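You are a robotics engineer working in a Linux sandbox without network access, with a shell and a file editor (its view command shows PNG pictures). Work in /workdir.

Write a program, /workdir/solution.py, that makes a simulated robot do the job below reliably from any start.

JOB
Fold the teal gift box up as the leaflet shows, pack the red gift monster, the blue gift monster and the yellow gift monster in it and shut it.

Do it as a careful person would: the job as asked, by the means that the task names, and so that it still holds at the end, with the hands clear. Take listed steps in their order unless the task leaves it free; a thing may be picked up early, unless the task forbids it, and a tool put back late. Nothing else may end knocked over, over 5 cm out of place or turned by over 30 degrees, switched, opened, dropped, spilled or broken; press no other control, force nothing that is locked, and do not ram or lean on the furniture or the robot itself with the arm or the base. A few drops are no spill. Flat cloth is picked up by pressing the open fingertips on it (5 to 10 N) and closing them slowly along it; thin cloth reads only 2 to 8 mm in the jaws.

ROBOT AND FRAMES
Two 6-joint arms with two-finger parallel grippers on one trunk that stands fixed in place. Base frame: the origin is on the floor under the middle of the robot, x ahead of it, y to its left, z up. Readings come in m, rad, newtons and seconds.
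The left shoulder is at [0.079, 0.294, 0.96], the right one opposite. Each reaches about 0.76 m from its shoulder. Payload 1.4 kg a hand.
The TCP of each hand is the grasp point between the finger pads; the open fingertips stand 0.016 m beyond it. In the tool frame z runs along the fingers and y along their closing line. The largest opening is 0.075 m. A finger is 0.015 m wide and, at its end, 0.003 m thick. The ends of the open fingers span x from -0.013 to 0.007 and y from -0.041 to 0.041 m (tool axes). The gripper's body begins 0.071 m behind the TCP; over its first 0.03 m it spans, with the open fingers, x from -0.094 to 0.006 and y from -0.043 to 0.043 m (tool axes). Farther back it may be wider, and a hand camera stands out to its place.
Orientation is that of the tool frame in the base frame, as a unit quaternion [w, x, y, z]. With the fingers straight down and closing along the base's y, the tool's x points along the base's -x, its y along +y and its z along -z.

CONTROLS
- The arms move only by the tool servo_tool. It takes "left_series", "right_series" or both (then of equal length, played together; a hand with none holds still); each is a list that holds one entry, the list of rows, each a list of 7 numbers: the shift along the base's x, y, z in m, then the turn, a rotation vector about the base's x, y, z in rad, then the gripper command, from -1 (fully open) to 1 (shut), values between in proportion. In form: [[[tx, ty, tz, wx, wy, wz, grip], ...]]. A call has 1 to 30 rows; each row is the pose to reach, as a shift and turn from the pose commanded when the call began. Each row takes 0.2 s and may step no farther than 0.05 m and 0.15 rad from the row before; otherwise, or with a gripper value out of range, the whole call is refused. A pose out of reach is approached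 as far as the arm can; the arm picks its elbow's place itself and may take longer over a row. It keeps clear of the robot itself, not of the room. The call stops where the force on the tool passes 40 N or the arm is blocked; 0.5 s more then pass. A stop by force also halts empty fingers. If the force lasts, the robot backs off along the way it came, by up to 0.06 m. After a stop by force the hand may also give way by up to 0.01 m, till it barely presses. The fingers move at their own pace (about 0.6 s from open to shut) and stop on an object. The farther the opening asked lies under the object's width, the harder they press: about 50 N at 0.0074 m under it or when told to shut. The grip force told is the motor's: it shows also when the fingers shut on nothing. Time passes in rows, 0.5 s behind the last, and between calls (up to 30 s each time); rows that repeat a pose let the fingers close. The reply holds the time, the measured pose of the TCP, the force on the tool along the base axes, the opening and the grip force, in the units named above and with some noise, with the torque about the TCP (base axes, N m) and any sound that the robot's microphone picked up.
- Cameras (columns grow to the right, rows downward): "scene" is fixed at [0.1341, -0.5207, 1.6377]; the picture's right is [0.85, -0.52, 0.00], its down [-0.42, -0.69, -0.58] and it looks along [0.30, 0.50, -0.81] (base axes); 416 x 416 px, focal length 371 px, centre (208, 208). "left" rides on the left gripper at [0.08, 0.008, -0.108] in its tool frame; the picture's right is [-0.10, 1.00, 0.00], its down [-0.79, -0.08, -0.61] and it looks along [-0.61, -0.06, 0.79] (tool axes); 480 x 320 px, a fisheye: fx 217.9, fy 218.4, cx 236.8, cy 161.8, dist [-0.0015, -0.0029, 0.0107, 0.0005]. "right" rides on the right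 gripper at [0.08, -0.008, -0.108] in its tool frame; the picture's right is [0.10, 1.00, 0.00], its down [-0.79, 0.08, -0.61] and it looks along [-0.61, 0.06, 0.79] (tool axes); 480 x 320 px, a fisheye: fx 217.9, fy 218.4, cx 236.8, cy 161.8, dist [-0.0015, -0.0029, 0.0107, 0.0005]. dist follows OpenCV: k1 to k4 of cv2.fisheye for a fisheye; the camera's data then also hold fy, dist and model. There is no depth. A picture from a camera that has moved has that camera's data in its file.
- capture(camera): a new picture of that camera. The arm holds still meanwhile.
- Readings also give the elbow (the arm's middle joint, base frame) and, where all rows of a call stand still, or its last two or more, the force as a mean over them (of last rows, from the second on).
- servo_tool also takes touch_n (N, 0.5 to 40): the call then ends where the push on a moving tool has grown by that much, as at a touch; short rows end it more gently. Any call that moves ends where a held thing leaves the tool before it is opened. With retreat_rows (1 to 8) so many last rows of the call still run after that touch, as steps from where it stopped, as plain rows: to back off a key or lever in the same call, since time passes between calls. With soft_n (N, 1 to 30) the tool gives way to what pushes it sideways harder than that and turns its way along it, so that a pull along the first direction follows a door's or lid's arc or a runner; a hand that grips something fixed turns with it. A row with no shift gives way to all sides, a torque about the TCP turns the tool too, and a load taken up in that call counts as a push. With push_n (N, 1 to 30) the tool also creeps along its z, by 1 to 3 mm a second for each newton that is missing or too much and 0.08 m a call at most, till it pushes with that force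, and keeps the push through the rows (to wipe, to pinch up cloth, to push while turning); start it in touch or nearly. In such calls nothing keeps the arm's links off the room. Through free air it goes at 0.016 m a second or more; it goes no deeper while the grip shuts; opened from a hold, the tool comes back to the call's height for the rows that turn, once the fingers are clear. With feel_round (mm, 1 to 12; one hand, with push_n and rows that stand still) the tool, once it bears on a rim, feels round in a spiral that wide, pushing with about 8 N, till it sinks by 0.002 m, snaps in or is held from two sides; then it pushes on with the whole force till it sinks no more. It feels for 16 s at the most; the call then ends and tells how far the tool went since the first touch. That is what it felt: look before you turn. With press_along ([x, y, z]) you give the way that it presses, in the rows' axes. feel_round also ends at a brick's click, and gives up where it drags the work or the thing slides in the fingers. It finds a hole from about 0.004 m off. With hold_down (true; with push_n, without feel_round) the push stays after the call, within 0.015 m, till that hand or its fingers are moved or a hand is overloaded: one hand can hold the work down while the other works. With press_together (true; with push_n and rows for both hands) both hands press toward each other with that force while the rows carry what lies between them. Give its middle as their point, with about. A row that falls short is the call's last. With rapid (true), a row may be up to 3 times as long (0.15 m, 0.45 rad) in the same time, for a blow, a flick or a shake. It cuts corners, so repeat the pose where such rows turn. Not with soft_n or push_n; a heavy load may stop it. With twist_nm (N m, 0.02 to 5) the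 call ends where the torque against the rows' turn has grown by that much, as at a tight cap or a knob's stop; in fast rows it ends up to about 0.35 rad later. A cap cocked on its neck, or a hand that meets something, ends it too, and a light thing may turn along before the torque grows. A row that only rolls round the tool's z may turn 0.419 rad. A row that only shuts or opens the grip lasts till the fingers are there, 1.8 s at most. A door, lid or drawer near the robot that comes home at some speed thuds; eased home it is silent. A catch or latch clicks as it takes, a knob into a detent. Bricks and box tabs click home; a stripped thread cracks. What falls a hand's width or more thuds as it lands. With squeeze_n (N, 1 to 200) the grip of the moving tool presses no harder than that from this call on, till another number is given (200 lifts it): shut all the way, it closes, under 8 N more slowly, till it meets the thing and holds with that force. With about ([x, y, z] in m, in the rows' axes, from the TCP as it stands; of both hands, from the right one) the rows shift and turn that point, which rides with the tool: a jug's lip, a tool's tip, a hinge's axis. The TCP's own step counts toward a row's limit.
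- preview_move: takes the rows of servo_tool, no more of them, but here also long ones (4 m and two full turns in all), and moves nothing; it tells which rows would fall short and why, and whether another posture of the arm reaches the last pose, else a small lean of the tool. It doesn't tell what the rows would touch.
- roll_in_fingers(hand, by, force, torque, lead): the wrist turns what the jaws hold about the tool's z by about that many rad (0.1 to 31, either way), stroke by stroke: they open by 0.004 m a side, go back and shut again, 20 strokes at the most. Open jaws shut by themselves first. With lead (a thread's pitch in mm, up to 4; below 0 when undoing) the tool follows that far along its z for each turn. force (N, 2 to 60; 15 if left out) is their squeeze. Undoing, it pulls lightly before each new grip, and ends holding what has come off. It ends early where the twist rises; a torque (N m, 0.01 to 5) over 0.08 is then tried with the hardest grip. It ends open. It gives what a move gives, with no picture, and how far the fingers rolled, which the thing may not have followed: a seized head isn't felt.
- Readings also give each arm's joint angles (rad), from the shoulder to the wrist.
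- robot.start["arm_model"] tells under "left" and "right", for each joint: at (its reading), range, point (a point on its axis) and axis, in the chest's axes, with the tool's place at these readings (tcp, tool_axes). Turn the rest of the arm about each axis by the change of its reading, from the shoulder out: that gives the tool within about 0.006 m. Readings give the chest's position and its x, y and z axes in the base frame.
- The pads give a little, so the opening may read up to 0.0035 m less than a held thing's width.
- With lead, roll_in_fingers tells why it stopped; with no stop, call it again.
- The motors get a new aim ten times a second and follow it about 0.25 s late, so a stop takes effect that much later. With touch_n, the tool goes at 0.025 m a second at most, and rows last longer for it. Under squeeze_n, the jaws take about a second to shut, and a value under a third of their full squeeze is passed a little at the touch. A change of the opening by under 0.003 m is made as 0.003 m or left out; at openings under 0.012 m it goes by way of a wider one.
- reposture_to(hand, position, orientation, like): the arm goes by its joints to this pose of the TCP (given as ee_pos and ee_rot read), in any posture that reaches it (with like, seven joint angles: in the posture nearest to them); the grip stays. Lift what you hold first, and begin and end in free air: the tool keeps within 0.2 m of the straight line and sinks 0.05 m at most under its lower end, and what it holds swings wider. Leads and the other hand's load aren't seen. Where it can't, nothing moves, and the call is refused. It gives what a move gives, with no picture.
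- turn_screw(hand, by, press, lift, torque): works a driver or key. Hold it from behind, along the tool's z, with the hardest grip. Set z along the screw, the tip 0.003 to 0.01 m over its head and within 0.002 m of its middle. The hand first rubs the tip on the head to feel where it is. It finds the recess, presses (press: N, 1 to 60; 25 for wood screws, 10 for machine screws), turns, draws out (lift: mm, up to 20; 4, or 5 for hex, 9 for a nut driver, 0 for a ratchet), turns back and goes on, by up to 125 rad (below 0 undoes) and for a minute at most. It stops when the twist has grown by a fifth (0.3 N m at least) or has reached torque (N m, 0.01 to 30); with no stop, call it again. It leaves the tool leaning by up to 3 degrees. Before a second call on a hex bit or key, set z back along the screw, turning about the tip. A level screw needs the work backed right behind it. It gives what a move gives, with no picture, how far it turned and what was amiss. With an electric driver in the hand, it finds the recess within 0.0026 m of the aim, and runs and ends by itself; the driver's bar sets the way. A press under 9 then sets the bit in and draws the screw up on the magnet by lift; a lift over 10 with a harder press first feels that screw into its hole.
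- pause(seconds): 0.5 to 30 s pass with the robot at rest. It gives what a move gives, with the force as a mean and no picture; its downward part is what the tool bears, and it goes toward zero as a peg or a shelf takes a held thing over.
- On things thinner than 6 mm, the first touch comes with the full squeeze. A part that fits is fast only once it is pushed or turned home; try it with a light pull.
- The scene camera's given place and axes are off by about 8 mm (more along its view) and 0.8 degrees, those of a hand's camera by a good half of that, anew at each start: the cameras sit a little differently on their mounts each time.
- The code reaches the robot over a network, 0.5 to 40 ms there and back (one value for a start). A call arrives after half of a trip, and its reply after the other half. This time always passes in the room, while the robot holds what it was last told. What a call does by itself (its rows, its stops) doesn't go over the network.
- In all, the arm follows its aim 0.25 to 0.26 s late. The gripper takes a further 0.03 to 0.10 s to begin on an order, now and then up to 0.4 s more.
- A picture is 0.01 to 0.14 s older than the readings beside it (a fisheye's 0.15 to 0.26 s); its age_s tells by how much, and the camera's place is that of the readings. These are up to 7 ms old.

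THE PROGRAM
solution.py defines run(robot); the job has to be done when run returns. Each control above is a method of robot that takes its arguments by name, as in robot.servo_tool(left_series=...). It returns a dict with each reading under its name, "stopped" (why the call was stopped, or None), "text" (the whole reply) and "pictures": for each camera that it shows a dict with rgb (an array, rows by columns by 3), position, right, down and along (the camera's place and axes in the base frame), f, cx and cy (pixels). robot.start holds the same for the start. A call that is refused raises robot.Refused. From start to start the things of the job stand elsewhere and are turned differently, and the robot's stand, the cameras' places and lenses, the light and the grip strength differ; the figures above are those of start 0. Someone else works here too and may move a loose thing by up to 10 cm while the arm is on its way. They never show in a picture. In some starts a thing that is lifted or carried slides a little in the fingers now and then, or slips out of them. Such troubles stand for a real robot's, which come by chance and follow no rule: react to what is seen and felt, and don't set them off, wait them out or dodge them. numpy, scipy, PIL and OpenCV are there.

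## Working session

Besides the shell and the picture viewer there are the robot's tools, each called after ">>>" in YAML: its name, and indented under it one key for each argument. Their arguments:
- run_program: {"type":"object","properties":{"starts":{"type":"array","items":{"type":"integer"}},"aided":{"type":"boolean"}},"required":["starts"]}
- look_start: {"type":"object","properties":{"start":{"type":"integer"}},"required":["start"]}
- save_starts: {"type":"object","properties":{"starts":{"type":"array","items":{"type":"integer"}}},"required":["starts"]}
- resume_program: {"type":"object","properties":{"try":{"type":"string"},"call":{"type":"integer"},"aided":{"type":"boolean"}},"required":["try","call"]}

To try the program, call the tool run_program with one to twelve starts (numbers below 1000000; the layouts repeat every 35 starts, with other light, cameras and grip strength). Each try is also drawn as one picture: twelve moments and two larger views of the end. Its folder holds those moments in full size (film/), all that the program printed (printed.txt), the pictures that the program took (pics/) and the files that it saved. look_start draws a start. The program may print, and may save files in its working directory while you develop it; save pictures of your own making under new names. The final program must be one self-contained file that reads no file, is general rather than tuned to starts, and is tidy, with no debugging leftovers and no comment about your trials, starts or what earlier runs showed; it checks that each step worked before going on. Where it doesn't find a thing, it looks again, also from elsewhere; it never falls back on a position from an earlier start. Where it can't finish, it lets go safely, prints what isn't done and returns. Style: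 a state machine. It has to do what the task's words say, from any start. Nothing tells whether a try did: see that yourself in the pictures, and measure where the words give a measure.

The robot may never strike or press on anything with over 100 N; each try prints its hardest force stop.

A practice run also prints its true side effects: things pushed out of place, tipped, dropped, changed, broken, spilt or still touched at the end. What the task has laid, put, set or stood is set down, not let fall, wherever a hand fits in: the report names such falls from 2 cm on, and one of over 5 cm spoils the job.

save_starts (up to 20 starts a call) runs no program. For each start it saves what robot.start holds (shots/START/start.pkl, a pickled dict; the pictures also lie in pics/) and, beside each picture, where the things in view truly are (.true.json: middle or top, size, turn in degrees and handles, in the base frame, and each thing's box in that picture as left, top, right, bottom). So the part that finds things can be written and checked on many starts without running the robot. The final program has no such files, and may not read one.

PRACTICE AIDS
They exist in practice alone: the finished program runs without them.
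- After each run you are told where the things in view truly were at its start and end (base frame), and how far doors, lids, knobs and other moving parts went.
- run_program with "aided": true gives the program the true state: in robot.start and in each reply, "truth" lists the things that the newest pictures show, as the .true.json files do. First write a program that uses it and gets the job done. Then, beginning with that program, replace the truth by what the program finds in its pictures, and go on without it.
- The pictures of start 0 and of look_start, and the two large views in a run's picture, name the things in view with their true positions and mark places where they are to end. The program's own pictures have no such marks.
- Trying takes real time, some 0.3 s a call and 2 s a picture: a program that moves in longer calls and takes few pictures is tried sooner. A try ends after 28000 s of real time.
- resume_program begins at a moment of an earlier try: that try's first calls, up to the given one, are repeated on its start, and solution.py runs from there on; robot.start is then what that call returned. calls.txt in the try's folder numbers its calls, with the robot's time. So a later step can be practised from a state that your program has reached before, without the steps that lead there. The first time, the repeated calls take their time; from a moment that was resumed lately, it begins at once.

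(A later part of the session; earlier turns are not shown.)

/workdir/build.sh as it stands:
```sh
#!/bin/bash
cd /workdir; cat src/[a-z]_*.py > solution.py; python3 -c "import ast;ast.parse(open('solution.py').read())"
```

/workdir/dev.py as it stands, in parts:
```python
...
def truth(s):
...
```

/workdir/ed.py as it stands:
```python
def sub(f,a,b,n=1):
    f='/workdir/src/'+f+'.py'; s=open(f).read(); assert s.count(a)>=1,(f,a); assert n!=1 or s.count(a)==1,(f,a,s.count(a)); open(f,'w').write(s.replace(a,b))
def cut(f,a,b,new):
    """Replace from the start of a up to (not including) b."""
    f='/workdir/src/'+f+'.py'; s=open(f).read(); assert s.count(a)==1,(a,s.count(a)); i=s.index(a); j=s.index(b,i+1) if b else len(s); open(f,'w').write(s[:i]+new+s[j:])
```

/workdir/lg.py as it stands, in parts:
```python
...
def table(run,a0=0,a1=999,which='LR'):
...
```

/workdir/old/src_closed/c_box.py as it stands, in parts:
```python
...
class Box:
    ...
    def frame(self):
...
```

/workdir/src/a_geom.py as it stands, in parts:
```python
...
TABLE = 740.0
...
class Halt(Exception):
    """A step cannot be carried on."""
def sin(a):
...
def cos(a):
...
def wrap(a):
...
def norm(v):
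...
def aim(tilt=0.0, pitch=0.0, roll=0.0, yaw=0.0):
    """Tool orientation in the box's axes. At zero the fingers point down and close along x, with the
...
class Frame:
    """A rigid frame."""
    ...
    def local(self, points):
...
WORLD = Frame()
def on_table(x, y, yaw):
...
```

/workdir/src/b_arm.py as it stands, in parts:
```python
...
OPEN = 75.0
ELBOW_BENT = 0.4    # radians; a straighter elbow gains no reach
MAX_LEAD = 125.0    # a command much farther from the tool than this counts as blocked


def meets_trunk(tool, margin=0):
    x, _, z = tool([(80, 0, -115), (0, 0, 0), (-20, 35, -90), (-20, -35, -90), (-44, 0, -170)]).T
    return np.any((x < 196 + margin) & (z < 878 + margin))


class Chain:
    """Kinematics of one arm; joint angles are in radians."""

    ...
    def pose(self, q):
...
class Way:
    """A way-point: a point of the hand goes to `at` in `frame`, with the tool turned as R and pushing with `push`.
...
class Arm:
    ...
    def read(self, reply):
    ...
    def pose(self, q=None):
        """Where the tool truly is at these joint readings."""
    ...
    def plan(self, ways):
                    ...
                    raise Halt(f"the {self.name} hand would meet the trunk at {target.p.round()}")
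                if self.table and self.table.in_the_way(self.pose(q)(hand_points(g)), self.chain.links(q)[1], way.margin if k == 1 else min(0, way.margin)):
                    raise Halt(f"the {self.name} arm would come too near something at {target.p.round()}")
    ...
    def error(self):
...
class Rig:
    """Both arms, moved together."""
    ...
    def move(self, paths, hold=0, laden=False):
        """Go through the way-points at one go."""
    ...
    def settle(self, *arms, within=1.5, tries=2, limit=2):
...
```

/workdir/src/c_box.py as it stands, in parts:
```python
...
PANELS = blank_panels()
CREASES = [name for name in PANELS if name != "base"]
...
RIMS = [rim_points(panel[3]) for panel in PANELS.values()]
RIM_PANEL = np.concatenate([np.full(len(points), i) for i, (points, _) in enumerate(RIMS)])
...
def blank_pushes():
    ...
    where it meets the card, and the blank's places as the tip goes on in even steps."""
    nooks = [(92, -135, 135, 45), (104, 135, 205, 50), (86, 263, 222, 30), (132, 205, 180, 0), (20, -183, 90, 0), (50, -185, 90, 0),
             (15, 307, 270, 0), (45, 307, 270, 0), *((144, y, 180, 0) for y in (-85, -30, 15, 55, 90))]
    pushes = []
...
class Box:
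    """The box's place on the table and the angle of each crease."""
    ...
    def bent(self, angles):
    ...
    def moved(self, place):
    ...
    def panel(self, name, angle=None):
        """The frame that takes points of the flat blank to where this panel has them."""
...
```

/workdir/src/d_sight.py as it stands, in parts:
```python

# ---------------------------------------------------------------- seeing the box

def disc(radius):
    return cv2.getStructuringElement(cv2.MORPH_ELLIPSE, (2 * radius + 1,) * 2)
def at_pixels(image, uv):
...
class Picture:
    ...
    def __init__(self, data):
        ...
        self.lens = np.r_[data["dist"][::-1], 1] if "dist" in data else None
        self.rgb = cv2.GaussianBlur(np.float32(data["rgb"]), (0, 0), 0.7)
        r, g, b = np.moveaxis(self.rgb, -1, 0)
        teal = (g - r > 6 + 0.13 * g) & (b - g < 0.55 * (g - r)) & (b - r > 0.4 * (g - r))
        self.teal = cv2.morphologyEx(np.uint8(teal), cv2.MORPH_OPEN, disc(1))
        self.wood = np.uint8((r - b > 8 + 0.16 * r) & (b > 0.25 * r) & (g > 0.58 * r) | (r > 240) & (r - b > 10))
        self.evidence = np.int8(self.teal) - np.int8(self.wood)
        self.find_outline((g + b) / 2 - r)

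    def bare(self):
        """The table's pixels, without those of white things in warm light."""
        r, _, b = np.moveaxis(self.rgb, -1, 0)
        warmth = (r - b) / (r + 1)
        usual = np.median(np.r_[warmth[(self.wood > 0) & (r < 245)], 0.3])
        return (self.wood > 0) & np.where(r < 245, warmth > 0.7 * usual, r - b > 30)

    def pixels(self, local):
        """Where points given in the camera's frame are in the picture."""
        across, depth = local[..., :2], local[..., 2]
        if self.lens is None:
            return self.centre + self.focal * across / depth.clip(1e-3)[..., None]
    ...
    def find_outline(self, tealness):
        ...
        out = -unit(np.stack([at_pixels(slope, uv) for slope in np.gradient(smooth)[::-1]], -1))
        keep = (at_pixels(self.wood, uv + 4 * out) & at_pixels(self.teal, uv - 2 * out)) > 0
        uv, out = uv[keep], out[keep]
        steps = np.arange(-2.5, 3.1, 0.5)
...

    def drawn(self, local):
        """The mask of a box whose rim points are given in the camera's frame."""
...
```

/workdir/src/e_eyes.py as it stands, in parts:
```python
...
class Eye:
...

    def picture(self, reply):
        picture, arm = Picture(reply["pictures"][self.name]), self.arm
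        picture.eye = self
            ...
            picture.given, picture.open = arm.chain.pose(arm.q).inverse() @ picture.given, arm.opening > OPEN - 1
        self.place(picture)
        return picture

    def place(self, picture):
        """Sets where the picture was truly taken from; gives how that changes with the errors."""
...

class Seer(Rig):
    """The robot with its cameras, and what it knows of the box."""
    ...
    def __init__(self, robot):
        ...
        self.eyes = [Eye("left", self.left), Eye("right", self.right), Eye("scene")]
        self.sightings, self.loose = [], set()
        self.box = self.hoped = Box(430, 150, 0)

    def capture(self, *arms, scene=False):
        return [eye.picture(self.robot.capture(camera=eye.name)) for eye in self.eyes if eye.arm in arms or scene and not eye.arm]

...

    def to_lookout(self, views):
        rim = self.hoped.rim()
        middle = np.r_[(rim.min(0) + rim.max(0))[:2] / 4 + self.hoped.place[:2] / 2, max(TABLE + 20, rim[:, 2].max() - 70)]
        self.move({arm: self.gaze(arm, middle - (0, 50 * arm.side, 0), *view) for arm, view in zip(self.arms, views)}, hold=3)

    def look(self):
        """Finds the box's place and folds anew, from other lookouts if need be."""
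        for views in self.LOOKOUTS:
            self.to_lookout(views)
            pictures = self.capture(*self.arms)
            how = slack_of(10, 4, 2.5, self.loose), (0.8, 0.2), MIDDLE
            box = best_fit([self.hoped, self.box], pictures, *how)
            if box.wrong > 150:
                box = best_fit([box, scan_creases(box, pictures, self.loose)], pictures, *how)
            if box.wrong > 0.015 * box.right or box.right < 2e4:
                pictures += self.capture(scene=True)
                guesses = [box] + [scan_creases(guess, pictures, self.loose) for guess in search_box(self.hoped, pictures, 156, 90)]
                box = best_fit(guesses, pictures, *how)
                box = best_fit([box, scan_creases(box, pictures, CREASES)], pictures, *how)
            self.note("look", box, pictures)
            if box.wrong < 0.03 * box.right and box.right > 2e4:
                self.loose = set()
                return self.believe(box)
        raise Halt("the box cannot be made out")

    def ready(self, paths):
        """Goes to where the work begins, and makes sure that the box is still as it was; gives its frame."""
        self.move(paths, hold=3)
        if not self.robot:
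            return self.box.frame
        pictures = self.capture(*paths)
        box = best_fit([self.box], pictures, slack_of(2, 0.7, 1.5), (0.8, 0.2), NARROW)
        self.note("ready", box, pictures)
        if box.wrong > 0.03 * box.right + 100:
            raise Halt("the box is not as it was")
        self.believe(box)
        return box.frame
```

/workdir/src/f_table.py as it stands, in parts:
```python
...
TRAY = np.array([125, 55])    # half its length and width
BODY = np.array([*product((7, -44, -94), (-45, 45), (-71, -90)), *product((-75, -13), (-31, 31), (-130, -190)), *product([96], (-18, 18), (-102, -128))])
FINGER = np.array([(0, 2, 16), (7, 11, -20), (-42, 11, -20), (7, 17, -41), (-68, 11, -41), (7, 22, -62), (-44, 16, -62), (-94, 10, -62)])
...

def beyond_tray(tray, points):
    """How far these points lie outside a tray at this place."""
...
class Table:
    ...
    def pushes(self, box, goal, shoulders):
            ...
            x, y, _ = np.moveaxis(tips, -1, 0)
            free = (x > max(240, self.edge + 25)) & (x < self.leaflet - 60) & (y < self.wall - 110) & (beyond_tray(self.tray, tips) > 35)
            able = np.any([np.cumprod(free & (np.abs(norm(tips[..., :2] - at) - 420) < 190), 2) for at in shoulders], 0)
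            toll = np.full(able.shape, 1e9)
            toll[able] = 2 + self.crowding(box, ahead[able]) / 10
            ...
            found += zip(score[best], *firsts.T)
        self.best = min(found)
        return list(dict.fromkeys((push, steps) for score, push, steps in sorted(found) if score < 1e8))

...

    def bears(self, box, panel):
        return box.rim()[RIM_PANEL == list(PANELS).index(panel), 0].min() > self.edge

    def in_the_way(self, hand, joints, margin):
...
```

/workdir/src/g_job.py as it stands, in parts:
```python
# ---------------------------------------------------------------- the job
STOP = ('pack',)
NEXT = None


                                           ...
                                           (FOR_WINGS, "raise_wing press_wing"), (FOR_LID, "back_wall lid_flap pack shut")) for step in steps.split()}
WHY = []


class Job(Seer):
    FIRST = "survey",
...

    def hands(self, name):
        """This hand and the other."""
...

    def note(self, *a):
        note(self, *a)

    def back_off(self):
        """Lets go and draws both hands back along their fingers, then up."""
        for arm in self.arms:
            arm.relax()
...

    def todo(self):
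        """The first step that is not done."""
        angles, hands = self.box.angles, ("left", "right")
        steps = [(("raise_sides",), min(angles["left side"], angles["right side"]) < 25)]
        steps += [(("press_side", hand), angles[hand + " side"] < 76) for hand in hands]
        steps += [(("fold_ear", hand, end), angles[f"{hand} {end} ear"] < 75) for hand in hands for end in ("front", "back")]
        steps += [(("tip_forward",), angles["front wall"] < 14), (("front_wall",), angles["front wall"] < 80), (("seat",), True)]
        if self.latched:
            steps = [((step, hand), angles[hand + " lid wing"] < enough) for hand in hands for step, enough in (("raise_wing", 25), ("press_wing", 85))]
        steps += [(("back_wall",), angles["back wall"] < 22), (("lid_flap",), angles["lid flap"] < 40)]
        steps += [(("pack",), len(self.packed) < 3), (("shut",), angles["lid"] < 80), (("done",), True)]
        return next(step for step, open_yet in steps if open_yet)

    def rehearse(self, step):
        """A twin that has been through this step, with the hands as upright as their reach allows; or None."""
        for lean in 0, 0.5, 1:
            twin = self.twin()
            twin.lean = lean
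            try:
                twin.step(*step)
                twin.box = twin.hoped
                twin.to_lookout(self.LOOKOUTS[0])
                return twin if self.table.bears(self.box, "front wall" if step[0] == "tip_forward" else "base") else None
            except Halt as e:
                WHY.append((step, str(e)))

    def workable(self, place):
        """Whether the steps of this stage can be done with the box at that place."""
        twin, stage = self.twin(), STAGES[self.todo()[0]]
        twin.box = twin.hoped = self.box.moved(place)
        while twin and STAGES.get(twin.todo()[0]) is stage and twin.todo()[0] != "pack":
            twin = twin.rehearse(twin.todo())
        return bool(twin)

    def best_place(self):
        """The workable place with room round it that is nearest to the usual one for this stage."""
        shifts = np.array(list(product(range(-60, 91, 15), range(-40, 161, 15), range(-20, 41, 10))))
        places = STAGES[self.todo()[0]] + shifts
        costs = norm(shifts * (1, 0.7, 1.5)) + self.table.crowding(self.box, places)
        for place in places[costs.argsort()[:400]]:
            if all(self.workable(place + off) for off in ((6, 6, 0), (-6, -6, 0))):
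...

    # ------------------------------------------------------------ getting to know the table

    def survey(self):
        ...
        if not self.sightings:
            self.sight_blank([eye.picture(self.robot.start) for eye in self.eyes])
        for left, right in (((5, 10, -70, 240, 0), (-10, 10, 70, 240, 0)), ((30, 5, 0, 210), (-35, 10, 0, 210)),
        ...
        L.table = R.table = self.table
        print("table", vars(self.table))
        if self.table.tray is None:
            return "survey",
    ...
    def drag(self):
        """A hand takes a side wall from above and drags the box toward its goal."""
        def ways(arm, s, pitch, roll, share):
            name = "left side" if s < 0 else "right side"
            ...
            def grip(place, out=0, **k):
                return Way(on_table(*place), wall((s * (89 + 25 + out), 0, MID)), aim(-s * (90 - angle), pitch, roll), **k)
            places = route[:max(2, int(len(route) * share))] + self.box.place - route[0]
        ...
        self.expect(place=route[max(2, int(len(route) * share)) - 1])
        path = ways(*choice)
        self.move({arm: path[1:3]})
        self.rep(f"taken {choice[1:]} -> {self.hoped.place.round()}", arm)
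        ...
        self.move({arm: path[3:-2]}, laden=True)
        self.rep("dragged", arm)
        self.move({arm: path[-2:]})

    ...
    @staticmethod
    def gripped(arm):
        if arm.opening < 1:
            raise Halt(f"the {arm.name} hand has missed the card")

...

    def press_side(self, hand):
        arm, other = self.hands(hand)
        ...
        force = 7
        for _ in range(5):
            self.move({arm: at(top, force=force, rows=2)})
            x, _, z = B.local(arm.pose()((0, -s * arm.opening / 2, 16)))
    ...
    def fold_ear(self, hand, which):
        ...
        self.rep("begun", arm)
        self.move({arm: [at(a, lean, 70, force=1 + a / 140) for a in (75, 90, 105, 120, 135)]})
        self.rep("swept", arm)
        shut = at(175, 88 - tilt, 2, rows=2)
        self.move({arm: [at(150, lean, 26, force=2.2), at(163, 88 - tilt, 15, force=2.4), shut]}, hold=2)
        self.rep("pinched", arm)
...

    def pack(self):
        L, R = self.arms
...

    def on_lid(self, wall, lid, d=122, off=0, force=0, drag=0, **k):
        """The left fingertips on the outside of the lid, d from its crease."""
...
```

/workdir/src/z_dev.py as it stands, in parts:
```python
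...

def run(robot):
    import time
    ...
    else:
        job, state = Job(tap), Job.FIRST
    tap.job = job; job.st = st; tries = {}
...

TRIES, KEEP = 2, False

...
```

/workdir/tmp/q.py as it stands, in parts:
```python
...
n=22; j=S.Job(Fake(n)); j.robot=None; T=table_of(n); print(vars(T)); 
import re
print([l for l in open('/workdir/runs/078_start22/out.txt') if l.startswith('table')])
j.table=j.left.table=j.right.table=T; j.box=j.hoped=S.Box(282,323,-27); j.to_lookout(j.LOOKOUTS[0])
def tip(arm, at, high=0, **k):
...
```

View /workdir/tmp/a.png

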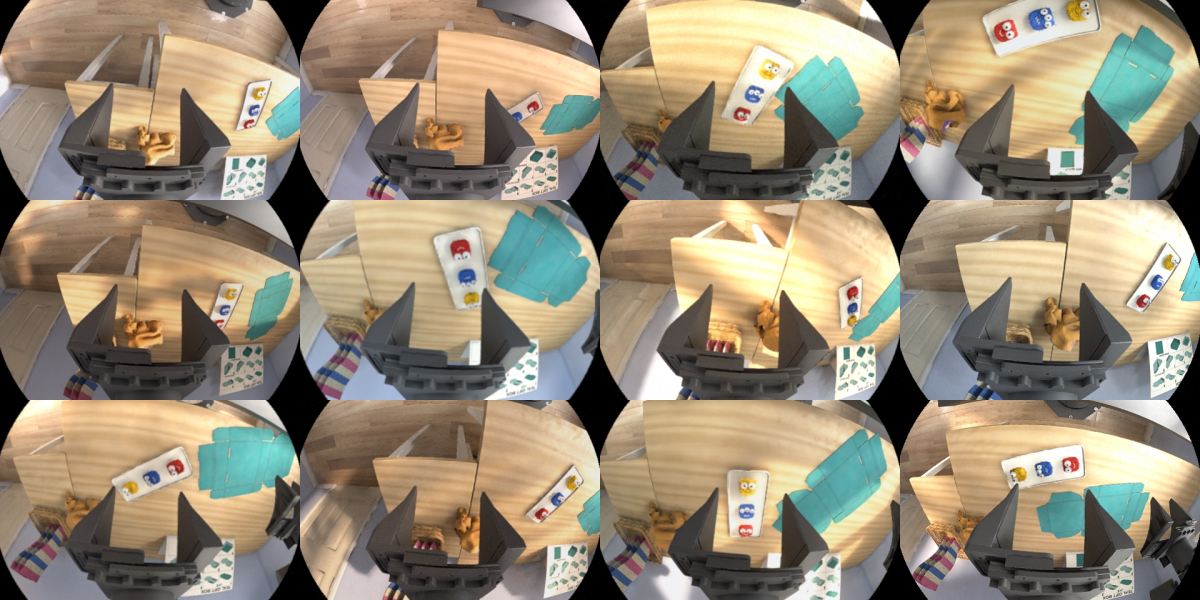

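```bash
cd /workdir; cp -r src old/src_078; cat > tmp/e1.py <<'E'
import sys; sys.path.insert(0,'/workdir')
from ed import *
# hand geometry goes with the arms
cut('f_table','BODY = np.array','def beyond_tray','\n\n')
sub('b_arm','''MAX_LEAD = 125.0    # a command much farther from the tool than this counts as blocked
''','''MAX_LEAD = 125.0    # a command much farther from the tool than this counts as blocked
PALM = np.array([*product((7, -44, -94), (-45, 45), (-71, -90))])
WRIST = np.array([*product((-75, -13), (-31, 31), (-130, -190)), *product([96], (-18, 18), (-102, -128))])
FINGER = np.array([(0, 2, 16), (7, 11, -20), (-42, 11, -20), (7, 17, -41), (-68, 11, -41), (7, 22, -62), (-44, 16, -62), (-94, 10, -62), (7, 0, -62)])


def hand_parts(gap):
    """Points on the parts of a hand, in its own frame."""
    return [WRIST, PALM] + [(FINGER + (0, gap / 2, 0)) * (1, s, 1) for s in (-1, 1)]
''')
sub('b_arm','self.pose(q)(hand_points(g))','self.pose(q)(np.vstack(hand_parts(g)))')
cut('d_sight','        self.rgb = cv2.GaussianBlur','    def bare(self)','''        self.rgb = cv2.GaussianBlur(np.float32(data["rgb"]), (0, 0), 0.7)

    def sort(self, hands):
        """Sorts the pixels; `hands` holds points on each part of the hands, which may look like the table."""
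        hidden = np.zeros(self.rgb.shape[:2], np.uint8)
        for part in map(self.camera.local, hands):
            if part[:, 2].min() > 10:
                cv2.fillPoly(hidden, [cv2.convexHull(np.int32(self.pixels(part)))], 1)
        r, g, b = np.moveaxis(self.rgb, -1, 0)
        teal = (g - r > 6 + 0.13 * g) & (b - g < 0.55 * (g - r)) & (b - r > 0.4 * (g - r))
        wood = (r - b > 8 + 0.16 * r) & (b > 0.25 * r) & (g > 0.58 * r) | (r > 240) & (r - b > 10)
        self.teal = cv2.morphologyEx(np.uint8(teal), cv2.MORPH_OPEN, disc(1))
        self.cut_edges = cv2.morphologyEx(self.teal, cv2.MORPH_BLACKHAT, disc(4)) & (r > g - 8)
        self.clear = (1 - cv2.dilate(hidden, disc(4))) & (cv2.blur(r + g + b, (15, 15)) > 25)
        self.wood = self.clear & wood
        self.evidence = np.int8(self.teal) - np.int8(self.wood)
        self.find_outline((g + b) / 2 - r)

''')
sub('d_sight','''        keep = (at_pixels(self.wood, uv + 4 * out) & at_pixels(self.teal, uv - 2 * out)) > 0
''','''        keep = (at_pixels(self.wood, uv + 4 * out) & at_pixels(self.teal, uv - 2 * out)) > at_pixels(self.teal, uv + 8 * out)
''')
sub('d_sight','''    def drawn(self, local):''','''    def monster(self, colour, table):
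        """The middle of the monster of this colour and its area, if it shows whole on the table; else None."""
        balance = np.median(np.vstack([self.rgb[(self.wood > 0) & (self.rgb[..., 0] < 245)], WOOD]), 0)
        r, g, b = np.moveaxis(self.rgb * WOOD / WOOD[0] * balance[0] / balance, -1, 0)
        mask = {"red": (r > 1.7 * g + 8) & (b > 0.6 * g), "blue": (b > 1.45 * r + 8) & (b > 1.25 * g), "yellow": (b < 0.54 * g - 4) & (g > 0.71 * r)}
        uv = np.argwhere(cv2.morphologyEx(np.uint8(mask[colour]), cv2.MORPH_OPEN, disc(1)))[:, ::-1]
        points = self.on_level(uv, TABLE + MONSTER)
        cells = 3 * np.unique(np.rint(points[table.holds(points), :2] / 3), axis=0)
        if len(cells) < 50:
            return None
        middle = cells[cKDTree(cells).query_ball_point(cells, 30, return_length=True).argmax()]
        hull = cv2.moments(cv2.convexHull(np.float32(cells[norm(cells - middle) < 44])))
        middle = np.array([hull["m10"], hull["m01"], (TABLE + MONSTER) * hull["m00"]]) / (hull["m00"] + 1e-6)
        around = middle + [(32 * cos(a), 32 * sin(a), 0) for a in range(0, 360, 30)]
        return (middle, hull["m00"]) if hull["m00"] > 800 and at_pixels(self.clear, self.project(around)).all() else None

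    def drawn(self, local):''')
sub('d_sight','''def disc(radius):''','''WOOD = np.array([173.0, 144, 106])    # the table's colour in white light
MONSTER = 21    # how high a monster's middle lies


def disc(radius):''')
sub('d_sight','seeing the box\n','seeing the box\n\n') if 0 else 0
sub('e_eyes','''    def picture(self, reply):
        picture, arm = Picture(reply["pictures"][self.name]), self.arm''','''    def picture(self, reply, arms):
        picture, arm = Picture(reply["pictures"][self.name]), self.arm''')
sub('e_eyes','''        self.place(picture)
        return picture
''','''        self.place(picture)
        picture.sort([hand.pose()(part) for hand in arms for part in hand_parts(hand.opening)[1:]])
        return picture
''')
sub('e_eyes','eye.picture(self.robot.capture(camera=eye.name))','eye.picture(self.robot.capture(camera=eye.name), self.arms)')
sub('g_job','eye.picture(self.robot.start)','eye.picture(self.robot.start, self.arms)')
sub('e_eyes','''class Seer(Rig):''','''def trace_ear(box, pictures, name):
    """The box with this ear where its cut top edge shows as a line across the card, if it does."""
    points = RIMS[list(PANELS).index(name)][0]
    top, angles = points[(np.abs(points[:, 0]) > 127) & (np.abs(points[:, 1]) > 86)], np.arange(30, 126, 2)
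    edges = np.array([box.panel(name, angle)(top) for angle in angles])
    shown = sum(at_pixels(cv2.blur(np.float32(picture.cut_edges), (3, 3)), picture.project(edges)).mean(1) for picture in pictures)
    box.shown = shown.max(), angles[shown.argmax()]
    return box.bent({name: angles[shown.argmax()]}) if shown.max() > 0.5 else box


class Seer(Rig):''')
sub('f_table','''    def bears(self''','''    def holds(self, points):
        x, y = points[..., 0], points[..., 1]
        return (x > self.edge) & (x < self.leaflet - 20) & (y < self.wall) & (y > self.tray[1] - 250)

    def bears(self''')
E
python3 tmp/e1.py; sh build.sh; cd tmp; cat > lk.py <<'E'
"""Overlay the looks of a run: lk.py run:n [run:n...]"""
from rp import *
import functools
logof=functools.lru_cache(2)(logof)
def looks_of(run): return pickle.load(open(f'/workdir/runs/{run}/looks.pkl','rb'))
RIG=S.Rig(type('R',(),dict(start=pickle.load(open('/workdir/shots/0/start.pkl','rb')))))
def hands_of(e):
    out=[]
    for a in RIG.arms:
        a.read(e['r']); a.offset=e['arms'][a.name]['offset'] if e['arms'] else np.zeros(6); out+=[a.pose()(p) for p in S.hand_parts(a.opening)[1:]]
    return out
def pics_at(run,n):
    L=logof(run); k=[l for l in looks_of(run) if l['n']==n and l['cams']][-1]; out=[]
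    caps=[e for e in L if e['call']=='capture' and e['n']<=n][-len(k['cams']):]
    for e,(name,R,p) in zip(caps,k['cams']):
        P=S.Picture(e['pics'][name]); P.camera=S.Frame(R,p); P.sort(hands_of(e)); P.name=name; out.append(P)
    return k,out,caps[-1]['truth']
def mkbox(t): return S.Box(*t[0],t[1])
if __name__=='__main__':
    ims=[]
    for a in sys.argv[1:]:
        run,n=a.split(':'); k,ps,_=pics_at(run,int(n))
        for p in ps:
            m=masks(p); m[p.clear==0]//=3; m[p.cut_edges>0]=(255,0,255); ims+=[overlay(p,mkbox(k['box'])),m]
    tile(ims,4,220)
E
python3 lk.py 078_start10:123 078_start4:156 078_start13:143
cat > ear.py <<'E'
from lk import *
for run in sys.argv[1:]:
    T=ck(run).table
    for k in looks_of(run):
        if k['tag'] in('look','ready') and 95<k['n']<160:
            _,ps,tr=pics_at(run,k['n']); b=mkbox(k['box']); o=[]
            for n in S.CREASES:
                if 'ear' in n: S.trace_ear(b,ps,n); o.append(f"{tr[n]['now']:4.0f}:{b.shown[1]:3d}({b.shown[0]:.2f})")
            f=S.best_fit([b],ps,S.slack_of(2,0.7,1.5),(0.8,0.2),S.NARROW); m=[]
            for c in 'red','blue','yellow':
                m+=[(c[0]+p.name[0],*x[0][:2].round().astype(int).tolist(),round(x[1])) for p in ps for x in [p.monster(c,T)] if x]
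            print(run[4:],k['n'],k['tag'][0],*o,round(f.right),round(f.wrong),*[f'{a}({x},{y}){s}' for a,x,y,s in m if k['n']<112])
E
python3 ear.py 078_start4 078_start13 078_start10
```

```text
start4 102 l    0: 96(0.43)    0: 30(0.00)    1: 72(0.28)    0: 30(0.00) 116155 193 rl(472,-218)2120 rr(471,-222)1980 bl(407,-176)2300 br(406,-178)2048 yl(342,-131)2205
start4 105 r    0: 66(0.12)    0: 30(0.00)    1: 74(0.11)    0: 30(0.00) 80228 1055 rl(463,-187)3226
start4 115 l  -37: 98(0.26)  -37:122(0.22)    1: 70(0.26)    0: 30(0.00) 113687 209
start4 118 r  -37: 64(0.19)  -37: 30(0.00)    1: 68(0.11)    0: 30(0.00) 70338 1101
start4 129 l  -37:100(0.26)  -37:124(0.23)  -14: 58(0.28)  -14: 54(0.23) 101191 217
start4 132 r  -37: 70(0.07)  -37: 30(0.00)  -14: 72(0.21)  -14: 96(0.30) 84705 437
start4 141 l   70: 94(0.30)  -37:122(0.22)  -14: 62(0.26)  -14: 54(0.28) 103100 340
start4 144 r   70: 30(0.00)  -37: 30(0.00)  -14: 70(0.20)  -14: 30(0.00) 73006 814
start4 153 l   70: 96(0.25)   92: 86(0.02)  -14: 62(0.30)  -14: 50(0.26) 99197 336
start4 156 r   70: 74(0.98)   92: 70(0.01)  -14: 32(0.11)  -14:102(0.28) 79695 854
start13 98 r  -36: 68(0.06)  -36: 30(0.00)  -36: 76(0.20)  -36: 30(0.00) 84205 251
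start13 107 l   94: 94(0.85)  -36:114(0.22)  -36: 66(0.38)  -36:104(0.30) 103587 99 rl(564,-139)1881 rr(560,-148)1850 bl(586,-221)1562 br(580,-223)1904 yl(609,-299)1386 yr(600,-297)1966
start13 110 r   94: 98(0.85)  -36:100(0.02)  -36: 76(0.22)  -36: 86(0.05) 73340 251 rl(565,-138)2700
start13 119 l   94: 98(0.57)   92: 72(0.04)  -36: 64(0.36)  -36:108(0.23) 102918 70
start13 122 r   94: 96(0.96)   92: 88(0.05)  -36: 64(0.11)  -36:104(0.04) 81101 209
start13 131 l   94: 94(0.78)   92: 70(0.02)   94: 94(0.70)  -36:106(0.28) 100849 0
start13 134 r   94: 94(0.99)   92: 30(0.00)   94: 96(0.95)  -36:102(0.02) 57332 333
start13 143 l   94: 98(0.63)   92: 64(0.01)   93: 96(0.72)   94: 96(0.04) 97642 0
start13 145 r   94: 90(0.14)   92: 92(0.83)   93: 88(0.04)   94: 96(0.30) 52998 184
start13 151 l   93: 96(0.74)   92: 66(0.01)   92: 94(0.64)   94: 96(0.07) 98401 0
start13 154 r   93: 92(0.84)   92: 30(0.00)   92: 94(0.85)   94: 88(0.21) 90780 847
start10 96 l  -38: 98(0.25)  -38:124(0.20)  -36: 68(0.40)  -36:100(0.21) 104226 43 rl(389,-229)1850 bl(468,-216)1845 br(463,-219)1818 yl(545,-204)1850 yr(538,-205)1724
start10 99 r  -38: 70(0.11)  -38:100(0.01)  -36: 68(0.19)  -36: 94(0.02) 82965 472 rl(382,-225)2664 bl(458,-211)2493
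start10 108 l   94: 98(0.95)  -38:124(0.17)  -35: 62(0.35)  -36: 98(0.27) 102858 185 rl(387,-231)1850 bl(466,-219)1908 br(463,-219)1818 yl(544,-205)1966 yr(537,-204)1822
start10 111 r   94: 96(0.93)  -38: 30(0.00)  -35: 72(0.22)  -36: 84(0.11) 71721 563
start10 120 l   94: 98(0.90)   92: 88(0.04)  -35: 64(0.37)  -36:100(0.26) 101703 173
start10 123 r   94: 98(1.43)   92: 90(0.06)  -35: 64(0.11)  -36: 98(0.04) 79547 511
start10 129 l   94: 98(1.11)   92: 90(0.07)  -35: 64(0.33)  -36: 98(0.23) 102998 106
start10 132 r   94:100(1.11)   92: 92(0.07)  -35: 66(0.11)  -36: 96(0.05) 78211 525
start10 138 l   94: 98(0.98)   92: 88(0.07)  -35: 64(0.36)  -36:100(0.30) 103294 85
```

View /workdir/tmp/a.png

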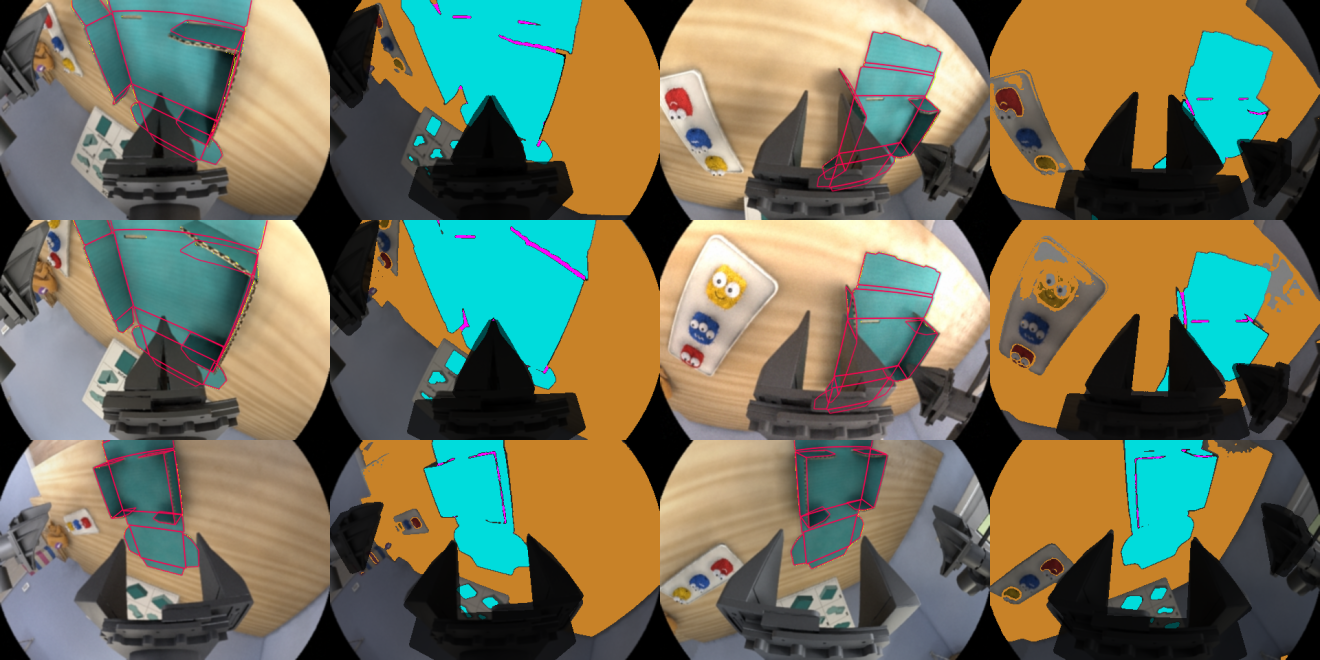

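```bash
cd /workdir; cat > tmp/e2.py <<'E'
import sys; sys.path.insert(0,'/workdir')
from ed import *
sub('a_geom','import re\n','import re\nfrom collections import Counter\n')
sub('d_sight','''        self.cut_edges = cv2.morphologyEx(self.teal, cv2.MORPH_BLACKHAT, disc(4)) & (r > g - 8)
''','''        self.cut_edges = (cv2.morphologyEx((g - r).clip(0) / (g + 10), cv2.MORPH_BLACKHAT, disc(4)) / 0.2).clip(0, 1)
''')
sub('d_sight','return (middle, hull["m00"]) if hull["m00"] > 800 and','return middle if 800 < hull["m00"] < 4500 and')
sub('d_sight','The middle of the monster of this colour and its area, if','The middle of the monster of this colour, if')
sub('e_eyes','cv2.blur(np.float32(picture.cut_edges), (3, 3))','picture.cut_edges')
sub('e_eyes','''    box.shown = shown.max(), angles[shown.argmax()]
    return box.bent({name: angles[shown.argmax()]}) if shown.max() > 0.5 else box
''','''    print("   ear", name, shown.max().round(2), angles[shown.argmax()])  # dev
    return box.bent({name: angles[shown.argmax()]}) if shown.max() > 0.4 * len(pictures) else box
''')
cut('e_eyes','    def to_lookout','    def ready(','''    def to_lookout(self, views):
        """Aims both hands' cameras at the box, and more at the panels that were worked on."""
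        rim = self.hoped.rim()
        middle = (rim.min(0) + rim.max(0)) / 4 + self.hoped.frame.p / 2
        if 0 < len(self.loose) < 4:
            middle += 0.7 * (rim[np.isin(RIM_PANEL, [list(PANELS).index(name) for name in self.loose])].mean(0) - middle) * (1, 0, 0)
        middle[2] = max(TABLE + 20, rim[:, 2].max() - 70)
        self.move({arm: self.gaze(arm, middle - (0, 50 * arm.side, 0), *view) for arm, view in zip(self.arms, views)}, hold=3)

    def locate(self, pictures):
        """Finds the box's place and folds in these pictures; tells whether that worked."""
        how = slack_of(10, 4, 2.5, self.loose), (0.8, 0.2), MIDDLE
        box = best_fit([self.hoped, self.box], pictures, *how)
        if box.wrong > 150:
            box = best_fit([box, scan_creases(box, pictures, self.loose)], pictures, *how)
        if box.wrong > 0.015 * box.right + 400 or box.right < 2e4:
            more = pictures + self.capture(scene=True)
            guesses = [box] + [scan_creases(guess, more, self.loose) for guess in search_box(self.hoped, more, 156, 90)]
            box = best_fit(guesses, more, *how)
            box = best_fit([box, scan_creases(box, more, CREASES)], more, *how)
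        self.note("look", box, pictures)
        if box.wrong > 0.03 * box.right + 400 or box.right < 2e4:
            return False
        for name in self.loose:
            if "ear" in name and box.angles[name] > 0:
                box = trace_ear(box, pictures, name)
        self.loose = set()
        self.believe(box)
        return True

    def spot_monsters(self, pictures):
        """Notes where the monsters show, each from the nearest camera."""
        for colour in COLOURS:
            seen = [(norm(at - picture.camera.p), *at) for picture in pictures for at in [picture.monster(colour, self.table)] if at is not None]
            if seen:
                self.monsters[colour] = np.array(min(seen)[1:])
                x, y, _ = self.box.frame.local(self.monsters[colour])
                self.packed = self.packed - {colour} | ({colour} if abs(x) < 57 and -36 < y < 70 else set())
        self.note_monsters()

    def look(self):
        """Finds the box anew, from other lookouts if need be."""
        for views in self.LOOKOUTS:
            self.to_lookout(views)
            pictures = self.capture(*self.arms)
            if self.locate(pictures):
                return self.spot_monsters(pictures)
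        raise Halt("the box cannot be made out")

''')
sub('e_eyes','box.wrong > 0.03 * box.right + 100','box.wrong > 0.04 * box.right + 400')
sub('e_eyes','''        self.sightings, self.loose = [], set()
''','''        self.table, self.sightings, self.loose = None, [], set()
        self.monsters, self.packed = {}, set()
''')
sub('d_sight',"MONSTER = 21 ",'COLOURS = "red", "blue", "yellow"\nMONSTER = 20 ')

# planner
sub('c_box','''(132, 205, 180, 0), (20, -183, 90, 0), (50, -185, 90, 0),
             (15, 307, 270, 0), (45, 307, 270, 0), *((144, y, 180, 0) for y in (-85, -30, 15, 55, 90))]''','''(132, 205, 180, 0), (20, -183, 90, 0), (50, -185, 90, 0),
             (15, 307, 270, 0), (45, 307, 270, 0), *((144, y, 180, 0) for y in (-85, -30, 15, 55, 90))]''')
sub('f_table','''        for _ in range(5):
            ahead''','''        for margin in 0, 25, 25, 25, 25:
            ahead''')
sub('f_table','''            free = (x > max(240, self.edge + 25)) & (x < self.leaflet - 60) & (y < self.wall - 110) & (beyond_tray(self.tray, tips) > 35)
            able = np.any([np.cumprod(free & (np.abs(norm(tips[..., :2] - at) - 420) < 190), 2) for at in shoulders], 0)
''','''            room = np.min([x - max(225, self.edge + 15), self.leaflet - 50 - x, self.wall - np.interp(x, (250, 550), (200, 95)) - y,
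                           beyond_tray(self.tray, tips) - 25], 0)
            able = np.any([np.cumprod(np.minimum(room, 235 - np.abs(norm(tips[..., :2] - at) - 410)) > margin, 2) for at in shoulders], 0)
''')
sub('f_table','        self.best = min(found)\n','        self.best = min(found)  # dev\n')
sub('f_table','''    def bears(self, box, panel):
        return box.rim()[RIM_PANEL == list(PANELS).index(panel), 0].min() > self.edge
''','''    def overhang(self, box, panel):
        return self.edge - box.rim()[RIM_PANEL == list(PANELS).index(panel), 0].min()
''')

# job
cut('g_job','class Job(Seer):','    def hands(','''SPOTS = np.array([(-40, 32, 0), (36, 32, 0), (-40, -22, 0), (36, -22, 0)])    # for the monsters, clear of the wings and the flap


class Job(Seer):
    """The state machine. Each state is a method; "inspect" follows every one that names no other, and checks its work."""

    def __init__(self, robot):
        super().__init__(robot)
        self.stage, self.goal, self.leeway, self.lean, self.latched = None, None, 0, 0, False

''')
sub('g_job','''    def note(self, *a):
        note(self, *a)
''','''    def note(self, *a):
        note(self, *a)

    def note_monsters(self):
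        note_monsters(self)
''')
cut('g_job','    def todo(self)','    # ------------------------------------------------------------ getting to know','''    def todo(self):
        """The first step that is not done."""
        angles, hands = self.box.angles, ("left", "right")
        if not self.latched:
            steps = [(("raise_sides",), min(angles["left side"], angles["right side"]) < 25)]
            steps += [(("press_side", hand), angles[hand + " side"] < 76) for hand in hands]
            steps += [(("fold_ear", hand, end), angles[f"{hand} {end} ear"] < 78) for hand in hands for end in ("front", "back")]
            steps += [(("tip_forward",), angles["front wall"] < 14), (("front_wall",), angles["front wall"] < 80), (("seat",), True)]
        elif angles["back wall"] < 22:
            steps = [((step, hand), angles[hand + " lid wing"] < enough) for hand in hands for step, enough in (("raise_wing", 25), ("press_wing", 85))]
            steps += [(("back_wall",), True)]
        else:
            steps = [(("lid_flap",), angles["lid flap"] < 40)] + [(("pack", colour), colour not in self.packed) for colour in COLOURS]
            steps += [(("shut",), angles["back wall"] + angles["lid"] < 174), (("done",), True)]
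        return next(step for step, open_yet in steps if open_yet)

    def rehearse(self, step):
        """A twin that has been through this step, with the hands as upright as their reach allows; or None."""
        if self.table.overhang(self.box, "front wall" if step[0] == "tip_forward" else "base") > 45 * ("wing" in step[0]):
            return None
        for lean in 0, 0.5, 1:
            twin = self.twin()
            twin.lean = lean
            try:
                twin.step(*step)
                twin.box = twin.hoped
                twin.to_lookout(self.LOOKOUTS[0])
                return twin
            except Halt as e:
                WHY.append((step, str(e)))

    def workable(self, place):
        """Whether the steps of this stage can be done with the box at that place."""
        twin, stage = self.twin(), STAGES[self.todo()[0]]
        twin.box = twin.hoped = self.box.moved(place)
        while twin and STAGES.get(twin.todo()[0]) is stage:
            twin = twin.rehearse(twin.todo())
        return bool(twin)

    def best_place(self):
        """The workable place with room round it that is nearest to the usual one for this stage."""
        shifts = np.array(list(product(range(-60, 91, 15), range(-40, 161, 15), range(-20, 41, 10))))
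        places = STAGES[self.todo()[0]] + shifts
        costs = norm(shifts * (1, 0.7, 1.5)) + self.table.crowding(self.box, places)
        for place in places[costs.argsort()[:400]]:
            if all(self.workable(place + off) for off in ((6, 6, 0), (-6, -6, 0))):
                return place
        raise Halt("there is no room to go on")

    def inspect(self):
        """Looks at the box and chooses the next step; the box is moved first if it lies badly for that."""
        self.look()
        step = self.todo()
        if step[0] == "done":
            return step
        if STAGES[step[0]] is not self.stage:
            self.stage, self.goal, self.leeway = STAGES[step[0]], self.best_place(), 33
        off = self.box.place - self.goal
        if np.hypot(norm(off[:2]), 3 * wrap(off[2])) < self.leeway:
            twin = self.rehearse(step)
            if twin:
                self.lean, self.leeway = twin.lean, max(self.leeway, 55)
                return ("study",) if self.sightings else step
            self.goal = self.best_place()
        self.leeway += 2
        return ("push",) if self.box.angles["left side"] < 25 else ("drag",)

''')
sub('g_job','        print("table", vars(self.table))\n','        print("table", vars(self.table))  # dev\n')
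sub('g_job','''        def ways(arm, s, pitch, roll, share):''','''        def ways(arm, s, pitch, roll, share, slack=1):''')
sub('g_job','aim(-s * (90 - angle), pitch, roll), **k)','aim(-s * (90 - angle), pitch, roll), slack=slack, **k)')
sub('g_job','''        path = ways(*choice)
''','''        path = ways(*choice, slack=10)
''')
sub('g_job','''        self.rep("dragged", arm)
''','''        self.settle(arm, within=6, tries=1)
        self.rep("dragged", arm)
''')
sub('g_job','''        self.rep("swept", arm)
''','''        self.rep("swept", arm)
        self.insist(arm, sweep[-1], -end * B.R[:, 1], 3)
''')
sub('g_job','''        self.move({arm: [at(a, lean, 70, force=1 + a / 140) for a in (75, 90, 105, 120, 135)]})
''','''        sweep = [at(a, lean, 70, force=1 + a / 140) for a in (75, 90, 105, 120, 135)]
        self.move({arm: sweep})
''')
sub('g_job','''    def press_side(self''','''    def insist(self, arm, way, along, beyond=0):
        """Pushes ever harder along this direction, till the hand is so far beyond the way-point."""
        for more in 0.5, 0.6, 0.8, 1:
            if self.robot and -arm.error() @ along < beyond:
                way.push = way.push + more * along
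                self.move({arm: way}, hold=1)
                self.rep("insisted", arm)

    def press_side(self''')
cut('g_job','    def pack(self)','    def on_lid(','''    def find(self, colour):
        """Looks for a monster: where it was last seen, then on the tray and round it."""
        R, tray = self.right, np.r_[self.table.tray[:2], TABLE]
        targets = [self.monsters.pop(colour, tray), tray, self.box.frame.p, *(tray + (x, y, 0) for y in (100, -80, 300) for x in (-110, 110))]
        for target, view in product(targets, ((0, 8, 0, 230), (-20, 20, 50, 230))):
            with suppress(Halt):
                self.move({R: self.gaze(R, target, *view)}, hold=3)
                self.spot_monsters(self.capture(R))
            if colour in self.monsters:
                return self.monsters[colour]
        raise Halt(f"the {colour} monster is not to be seen")

    def pack(self, colour):
        """The right hand carries a monster into the box, which the left hand's camera watches."""
        L, R = self.arms
        others = np.array([at for name, at in self.monsters.items() if name != colour] + [(0, 0, 0)])
        spot = max(SPOTS, key=lambda spot: min(44, norm((self.box.frame(spot) - others)[:, :2]).min()))

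        def take(high, yaw, lean, **k):
            return Way(WORLD, self.monsters[colour] + (0, 0, 3 + high), aim(0, lean, 0, yaw), point=(-3, 0, 6), margin=-100, **k)

        def put(high, lean, **k):
            return Way(self.box.frame, spot + (0, 0, 21 + high), aim(0, lean, 0, -12), point=(-3, 0, 6), **k)

        def ways(arm, yaw, lean):
            return [take(75, yaw, lean, gap=OPEN, slack=2), take(0, yaw, lean, slack=2), take(80, yaw, lean), put(80, lean), put(0, lean, slack=2)]

        def bother(yaw):
            """How near the open fingers would be to other things, and how far the hand would turn."""
            fingers = on_table(*at[:2], yaw)([(44, 0, 0), (-44, 0, 0), (44, 30, 0), (-44, 30, 0)])[:, None]
            room = min(norm((fingers - self.box.rim())[..., :2]).min(), norm((fingers - others)[..., :2]).min() - 24)
            return 10 * max(0, 12 - room) + abs(wrap(yaw - radial + 90)) + abs(wrap(4 * (yaw - self.table.tray[2]))) / 3
        self.move({L: self.gaze(L, self.box.frame((0, 40, 20)), 45, 10, far=250)})
        if not self.robot:
            self.packed = self.packed | {colour}
            return self.move({R: [put(80, 25), put(0, 25, slack=2), put(80, 25)]})
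        at = self.find(colour)
        if colour in self.packed:
            return None
        radial = np.degrees(np.arctan2(*(at[:2] - R.shoulder)[::-1]))
        yaws = sorted(self.table.tray[2] + np.arange(0, 360, 22.5), key=bother)
        _, yaw, lean = self.first_able(ways, product([R], yaws, (25, 35, 15, 45)))
        self.expect()
        self.move({R: take(75, yaw, lean, gap=OPEN)}, hold=3)
        del self.monsters[colour]
        self.spot_monsters(self.capture(R))
        if colour not in self.monsters or norm(self.monsters[colour] - at) > 20:
            raise Halt(f"the {colour} monster is not where it was")
        self.move({R: take(30, yaw, lean, stay=1)})
        self.settle(R)
        self.move({R: [take(0, yaw, lean, step=10), take(0, yaw, lean, gap=26, stay=4)]})
        self.rep("taken", R)
        self.gripped(R, 26.6)
        self.move({R: [take(80, yaw, lean, step=25), put(80, lean)]}, hold=2, laden=True)
        self.rep("carried", R)
        self.gripped(R, 26.6)
        self.locate(self.capture(L))
        self.move({R: [put(80, lean), put(42, lean, step=20, stay=1)]}, laden=True)
        self.settle(R)
        self.move({R: put(0, lean, step=10, stay=1)})
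        self.rep("put", R)
        self.move({R: [put(0, lean, gap=56, stay=2), put(90, lean, step=25)]})
        del self.monsters[colour]

''')
sub('g_job','''    def gripped(arm):
        if arm.opening < 1:
            raise Halt(f"the {arm.name} hand has missed the card")''','''    def gripped(arm, least=1):
        if arm.opening < least:
            raise Halt(f"the {arm.name} hand is empty")''')
sub('g_job',"STOP = ('pack',)\nNEXT = None\n","")
sub('g_job','WHY = []\n','WHY = []  # dev\n')
sub('z_dev','TRIES, KEEP = 2, False','TRIES, KEEP, STOP, NEXT = 2, False, (), None')
sub('z_dev','Job(tap), Job.FIRST','Job(tap), ("survey",)')
sub('z_dev','''def run(robot):''','''def note_monsters(job):
    t = job.robot
    if job.box.angles['lid flap'] < 30: return
    M = [np.array(v['centre']) * 1000 for k, v in t.truth.items() if k.startswith('gift monster') and v['n'] > t.n - 2]
    print(f'{t.n:3d} MON', *[f'{c[0]}{job.box.frame.local(p)[:2].round().astype(int).tolist()}' for c, p in job.monsters.items()], sorted(job.packed), '|', *[t.box().frame.local(m).round().astype(int).tolist() for m in M])


def run(robot):''')
E
python3 tmp/e2.py; sh build.sh; cd tmp; cat > p.py <<'E'
import sys,time; sys.path[:0]=['/workdir','/workdir/tmp']
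from t import *
from layouts import WALL
seed=int(sys.argv[1]); rng=np.random.default_rng(seed)
for n in map(int,sys.argv[2:]):
    j=mk(n,{},False); T=j.table; T.wall=min(T.wall,WALL[n]+15); b=S.Box(*layout(n)['box']); j.box=j.hoped=b; j.goal=goal=j.best_place()
    t=time.time(); out=[]; worst=0; lee=33
    for k in range(12):
        off=j.box.place-goal
        if np.hypot(S.norm(off[:2]),3*S.wrap(off[2]))<lee: break
        j.to_lookout(j.LOOKOUTS[0]); lee+=2
        try: j.push()
        except S.Halt as e: out.append(f'FAIL {j.box.place.round()} {e}'); break
        d=j.hoped.place-j.box.place; d[2]=S.wrap(d[2]); size=S.norm(d*(1,1,2.5))
        j.box=j.hoped=j.box.moved(j.box.place+d*rng.uniform(.8,1.02)+rng.normal(size=3)*(1,1,.3)*(3+size*.06)); worst=max(worst,T.crowding(b,j.box.place))
    print(n,np.round(layout(n)['box']),goal,k,'crowd',round(T.crowding(b,np.array(layout(n)['box']))),round(worst),f'{(time.time()-t)/max(k,1):.1f}s',*out,flush=True)
E
(python3 p.py 0 $(seq 0 17) > p0.txt 2>&1 &  python3 p.py 0 $(seq 18 34) > p1.txt 2>&1; wait); cat p0.txt p1.txt
```

```text
0 [521. 232. -28.] [427. 160. -83.] 2 crowd 0 0 1.9s
1 [364. 164. -69.] [397. 130. -83.] 1 crowd 0 0 2.5s
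2 [359.  87.  20.] [397. 130. -93.] 5 crowd 317 0 2.4s
3 [519. 165.   4.] [412. 130. -83.] 3 crowd 0 10 2.9s
4 [492. 143.  66.] [412. 130. -83.] 5 crowd 0 0 3.1s
5 [458. 249. -19.] [412. 145. -93.] 4 crowd 0 0 2.5s
6 [508.  72. -35.] [412. 130. -83.] 2 crowd 435 0 2.3s
7 [507. 162.   2.] [427. 130. -83.] 2 crowd 0 0 1.9s
8 [476. 222. -35.] [412. 130. -83.] 2 crowd 0 0 2.6s
9 [388. 173. -97.] [397. 175. -93.] 0 crowd 0 0 0.0s
10 [414. 123. -71.] [412. 130. -83.] 1 crowd 0 0 2.2s
11 [390. 139. -80.] [412. 130. -83.] 0 crowd 0 0 0.0s
12 [449. 199. -65.] [412. 130. -83.] 2 crowd 211 0 2.3s
13 [441.  59. -70.] [412. 130. -83.] 1 crowd 127 5 2.1s
14 [435. 276. -85.] [412. 130. -83.] 2 crowd 31 0 2.2s
15 [329.  15. -14.] [412. 130. -83.] 3 crowd 328 0 2.3s
16 [ 355.  197. -159.] [412. 130. -83.] 2 crowd 32 0 2.2s
17 [428. 101. -87.] [412. 130. -83.] 1 crowd 0 0 2.2s
18 [ 415.  254. -105.] [427. 205. -73.] 2 crowd 116 1 2.6s
19 [479. 207.  20.] [412. 145. -73.] 2 crowd 0 0 2.7s
20 [ 460.  110. -117.] [412. 130. -83.] 2 crowd 527 0 2.5s
21 [340. 239.   5.] [412. 145. -93.] 5 crowd 0 0 2.7s
Traceback (most recent call last):
  File "/workdir/tmp/p.py", line 11, in <module>
    j.to_lookout(j.LOOKOUTS[0]); lee+=2
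    ~~~~~~~~~~~~^^^^^^^^^^^^^^^
  File "/workdir/solution.py", line 887, in to_lookout
    self.move({arm: self.gaze(arm, middle - (0, 50 * arm.side, 0), *view) for arm, view in zip(self.arms, views)}, hold=3)
                    ~~~~~~~~~^^^^^^^^^^^^^^^^^^^^^^^^^^^^^^^^^^^^^^^^^^^^
  File "/workdir/solution.py", line 859, in gaze
    raise Halt(f"the {arm.name} hand cannot look at {np.round(target)}")
sol.Halt: the left hand cannot look at [384. 463. 760.]
```

```bash
cd /workdir; python3 - <<'E'
from ed import *
sub('e_eyes','''        middle[2] = max(TABLE + 20, rim[:, 2].max() - 70)
''','''        middle[1:] = min(middle[1], 290), max(TABLE + 20, rim[:, 2].max() - 70)
''')
E
sh build.sh; cd tmp; sed -i "s/worst=max(worst,T.crowding(b,j.box.place))/worst=max(worst,T.crowding(b,j.box.place)); V and print('   ',j.box.place.round(),np.round(T.best),S.CONTACTS[T.best[1]])/; s/^seed=/V=len(sys.argv)<5; seed=/" p.py; python3 p.py 0 22; python3 p.py 1 22
```

```text
    [395. 381.   3.] [285.   1.  16.] [ -92 -135    0]
    [300. 276. -26.] [241.  19.  14.] [104 135   0]
    [306. 274. -31.] [156.  10.   2.] [-104  135    0]
    [401. 110. -84.] [115.  11.  21.] [-104  135    0]
22 [342. 158.  10.] [412. 130. -83.] 4 crowd 16 45 2.4s
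    [410. 370.  -4.] [285.   1.  16.] [ -92 -135    0]
    [331. 275. -27.] [188.  19.  12.] [104 135   0]
    [307. 266. -28.] [180.  18.   2.] [104 135   0]
    [398. 135. -69.] [130.  11.  21.] [-104  135    0]
    [409. 122. -76.] [99. 10.  3.] [-104  135    0]
22 [342. 158.  10.] [412. 130. -83.] 5 crowd 16 0 2.3s
```

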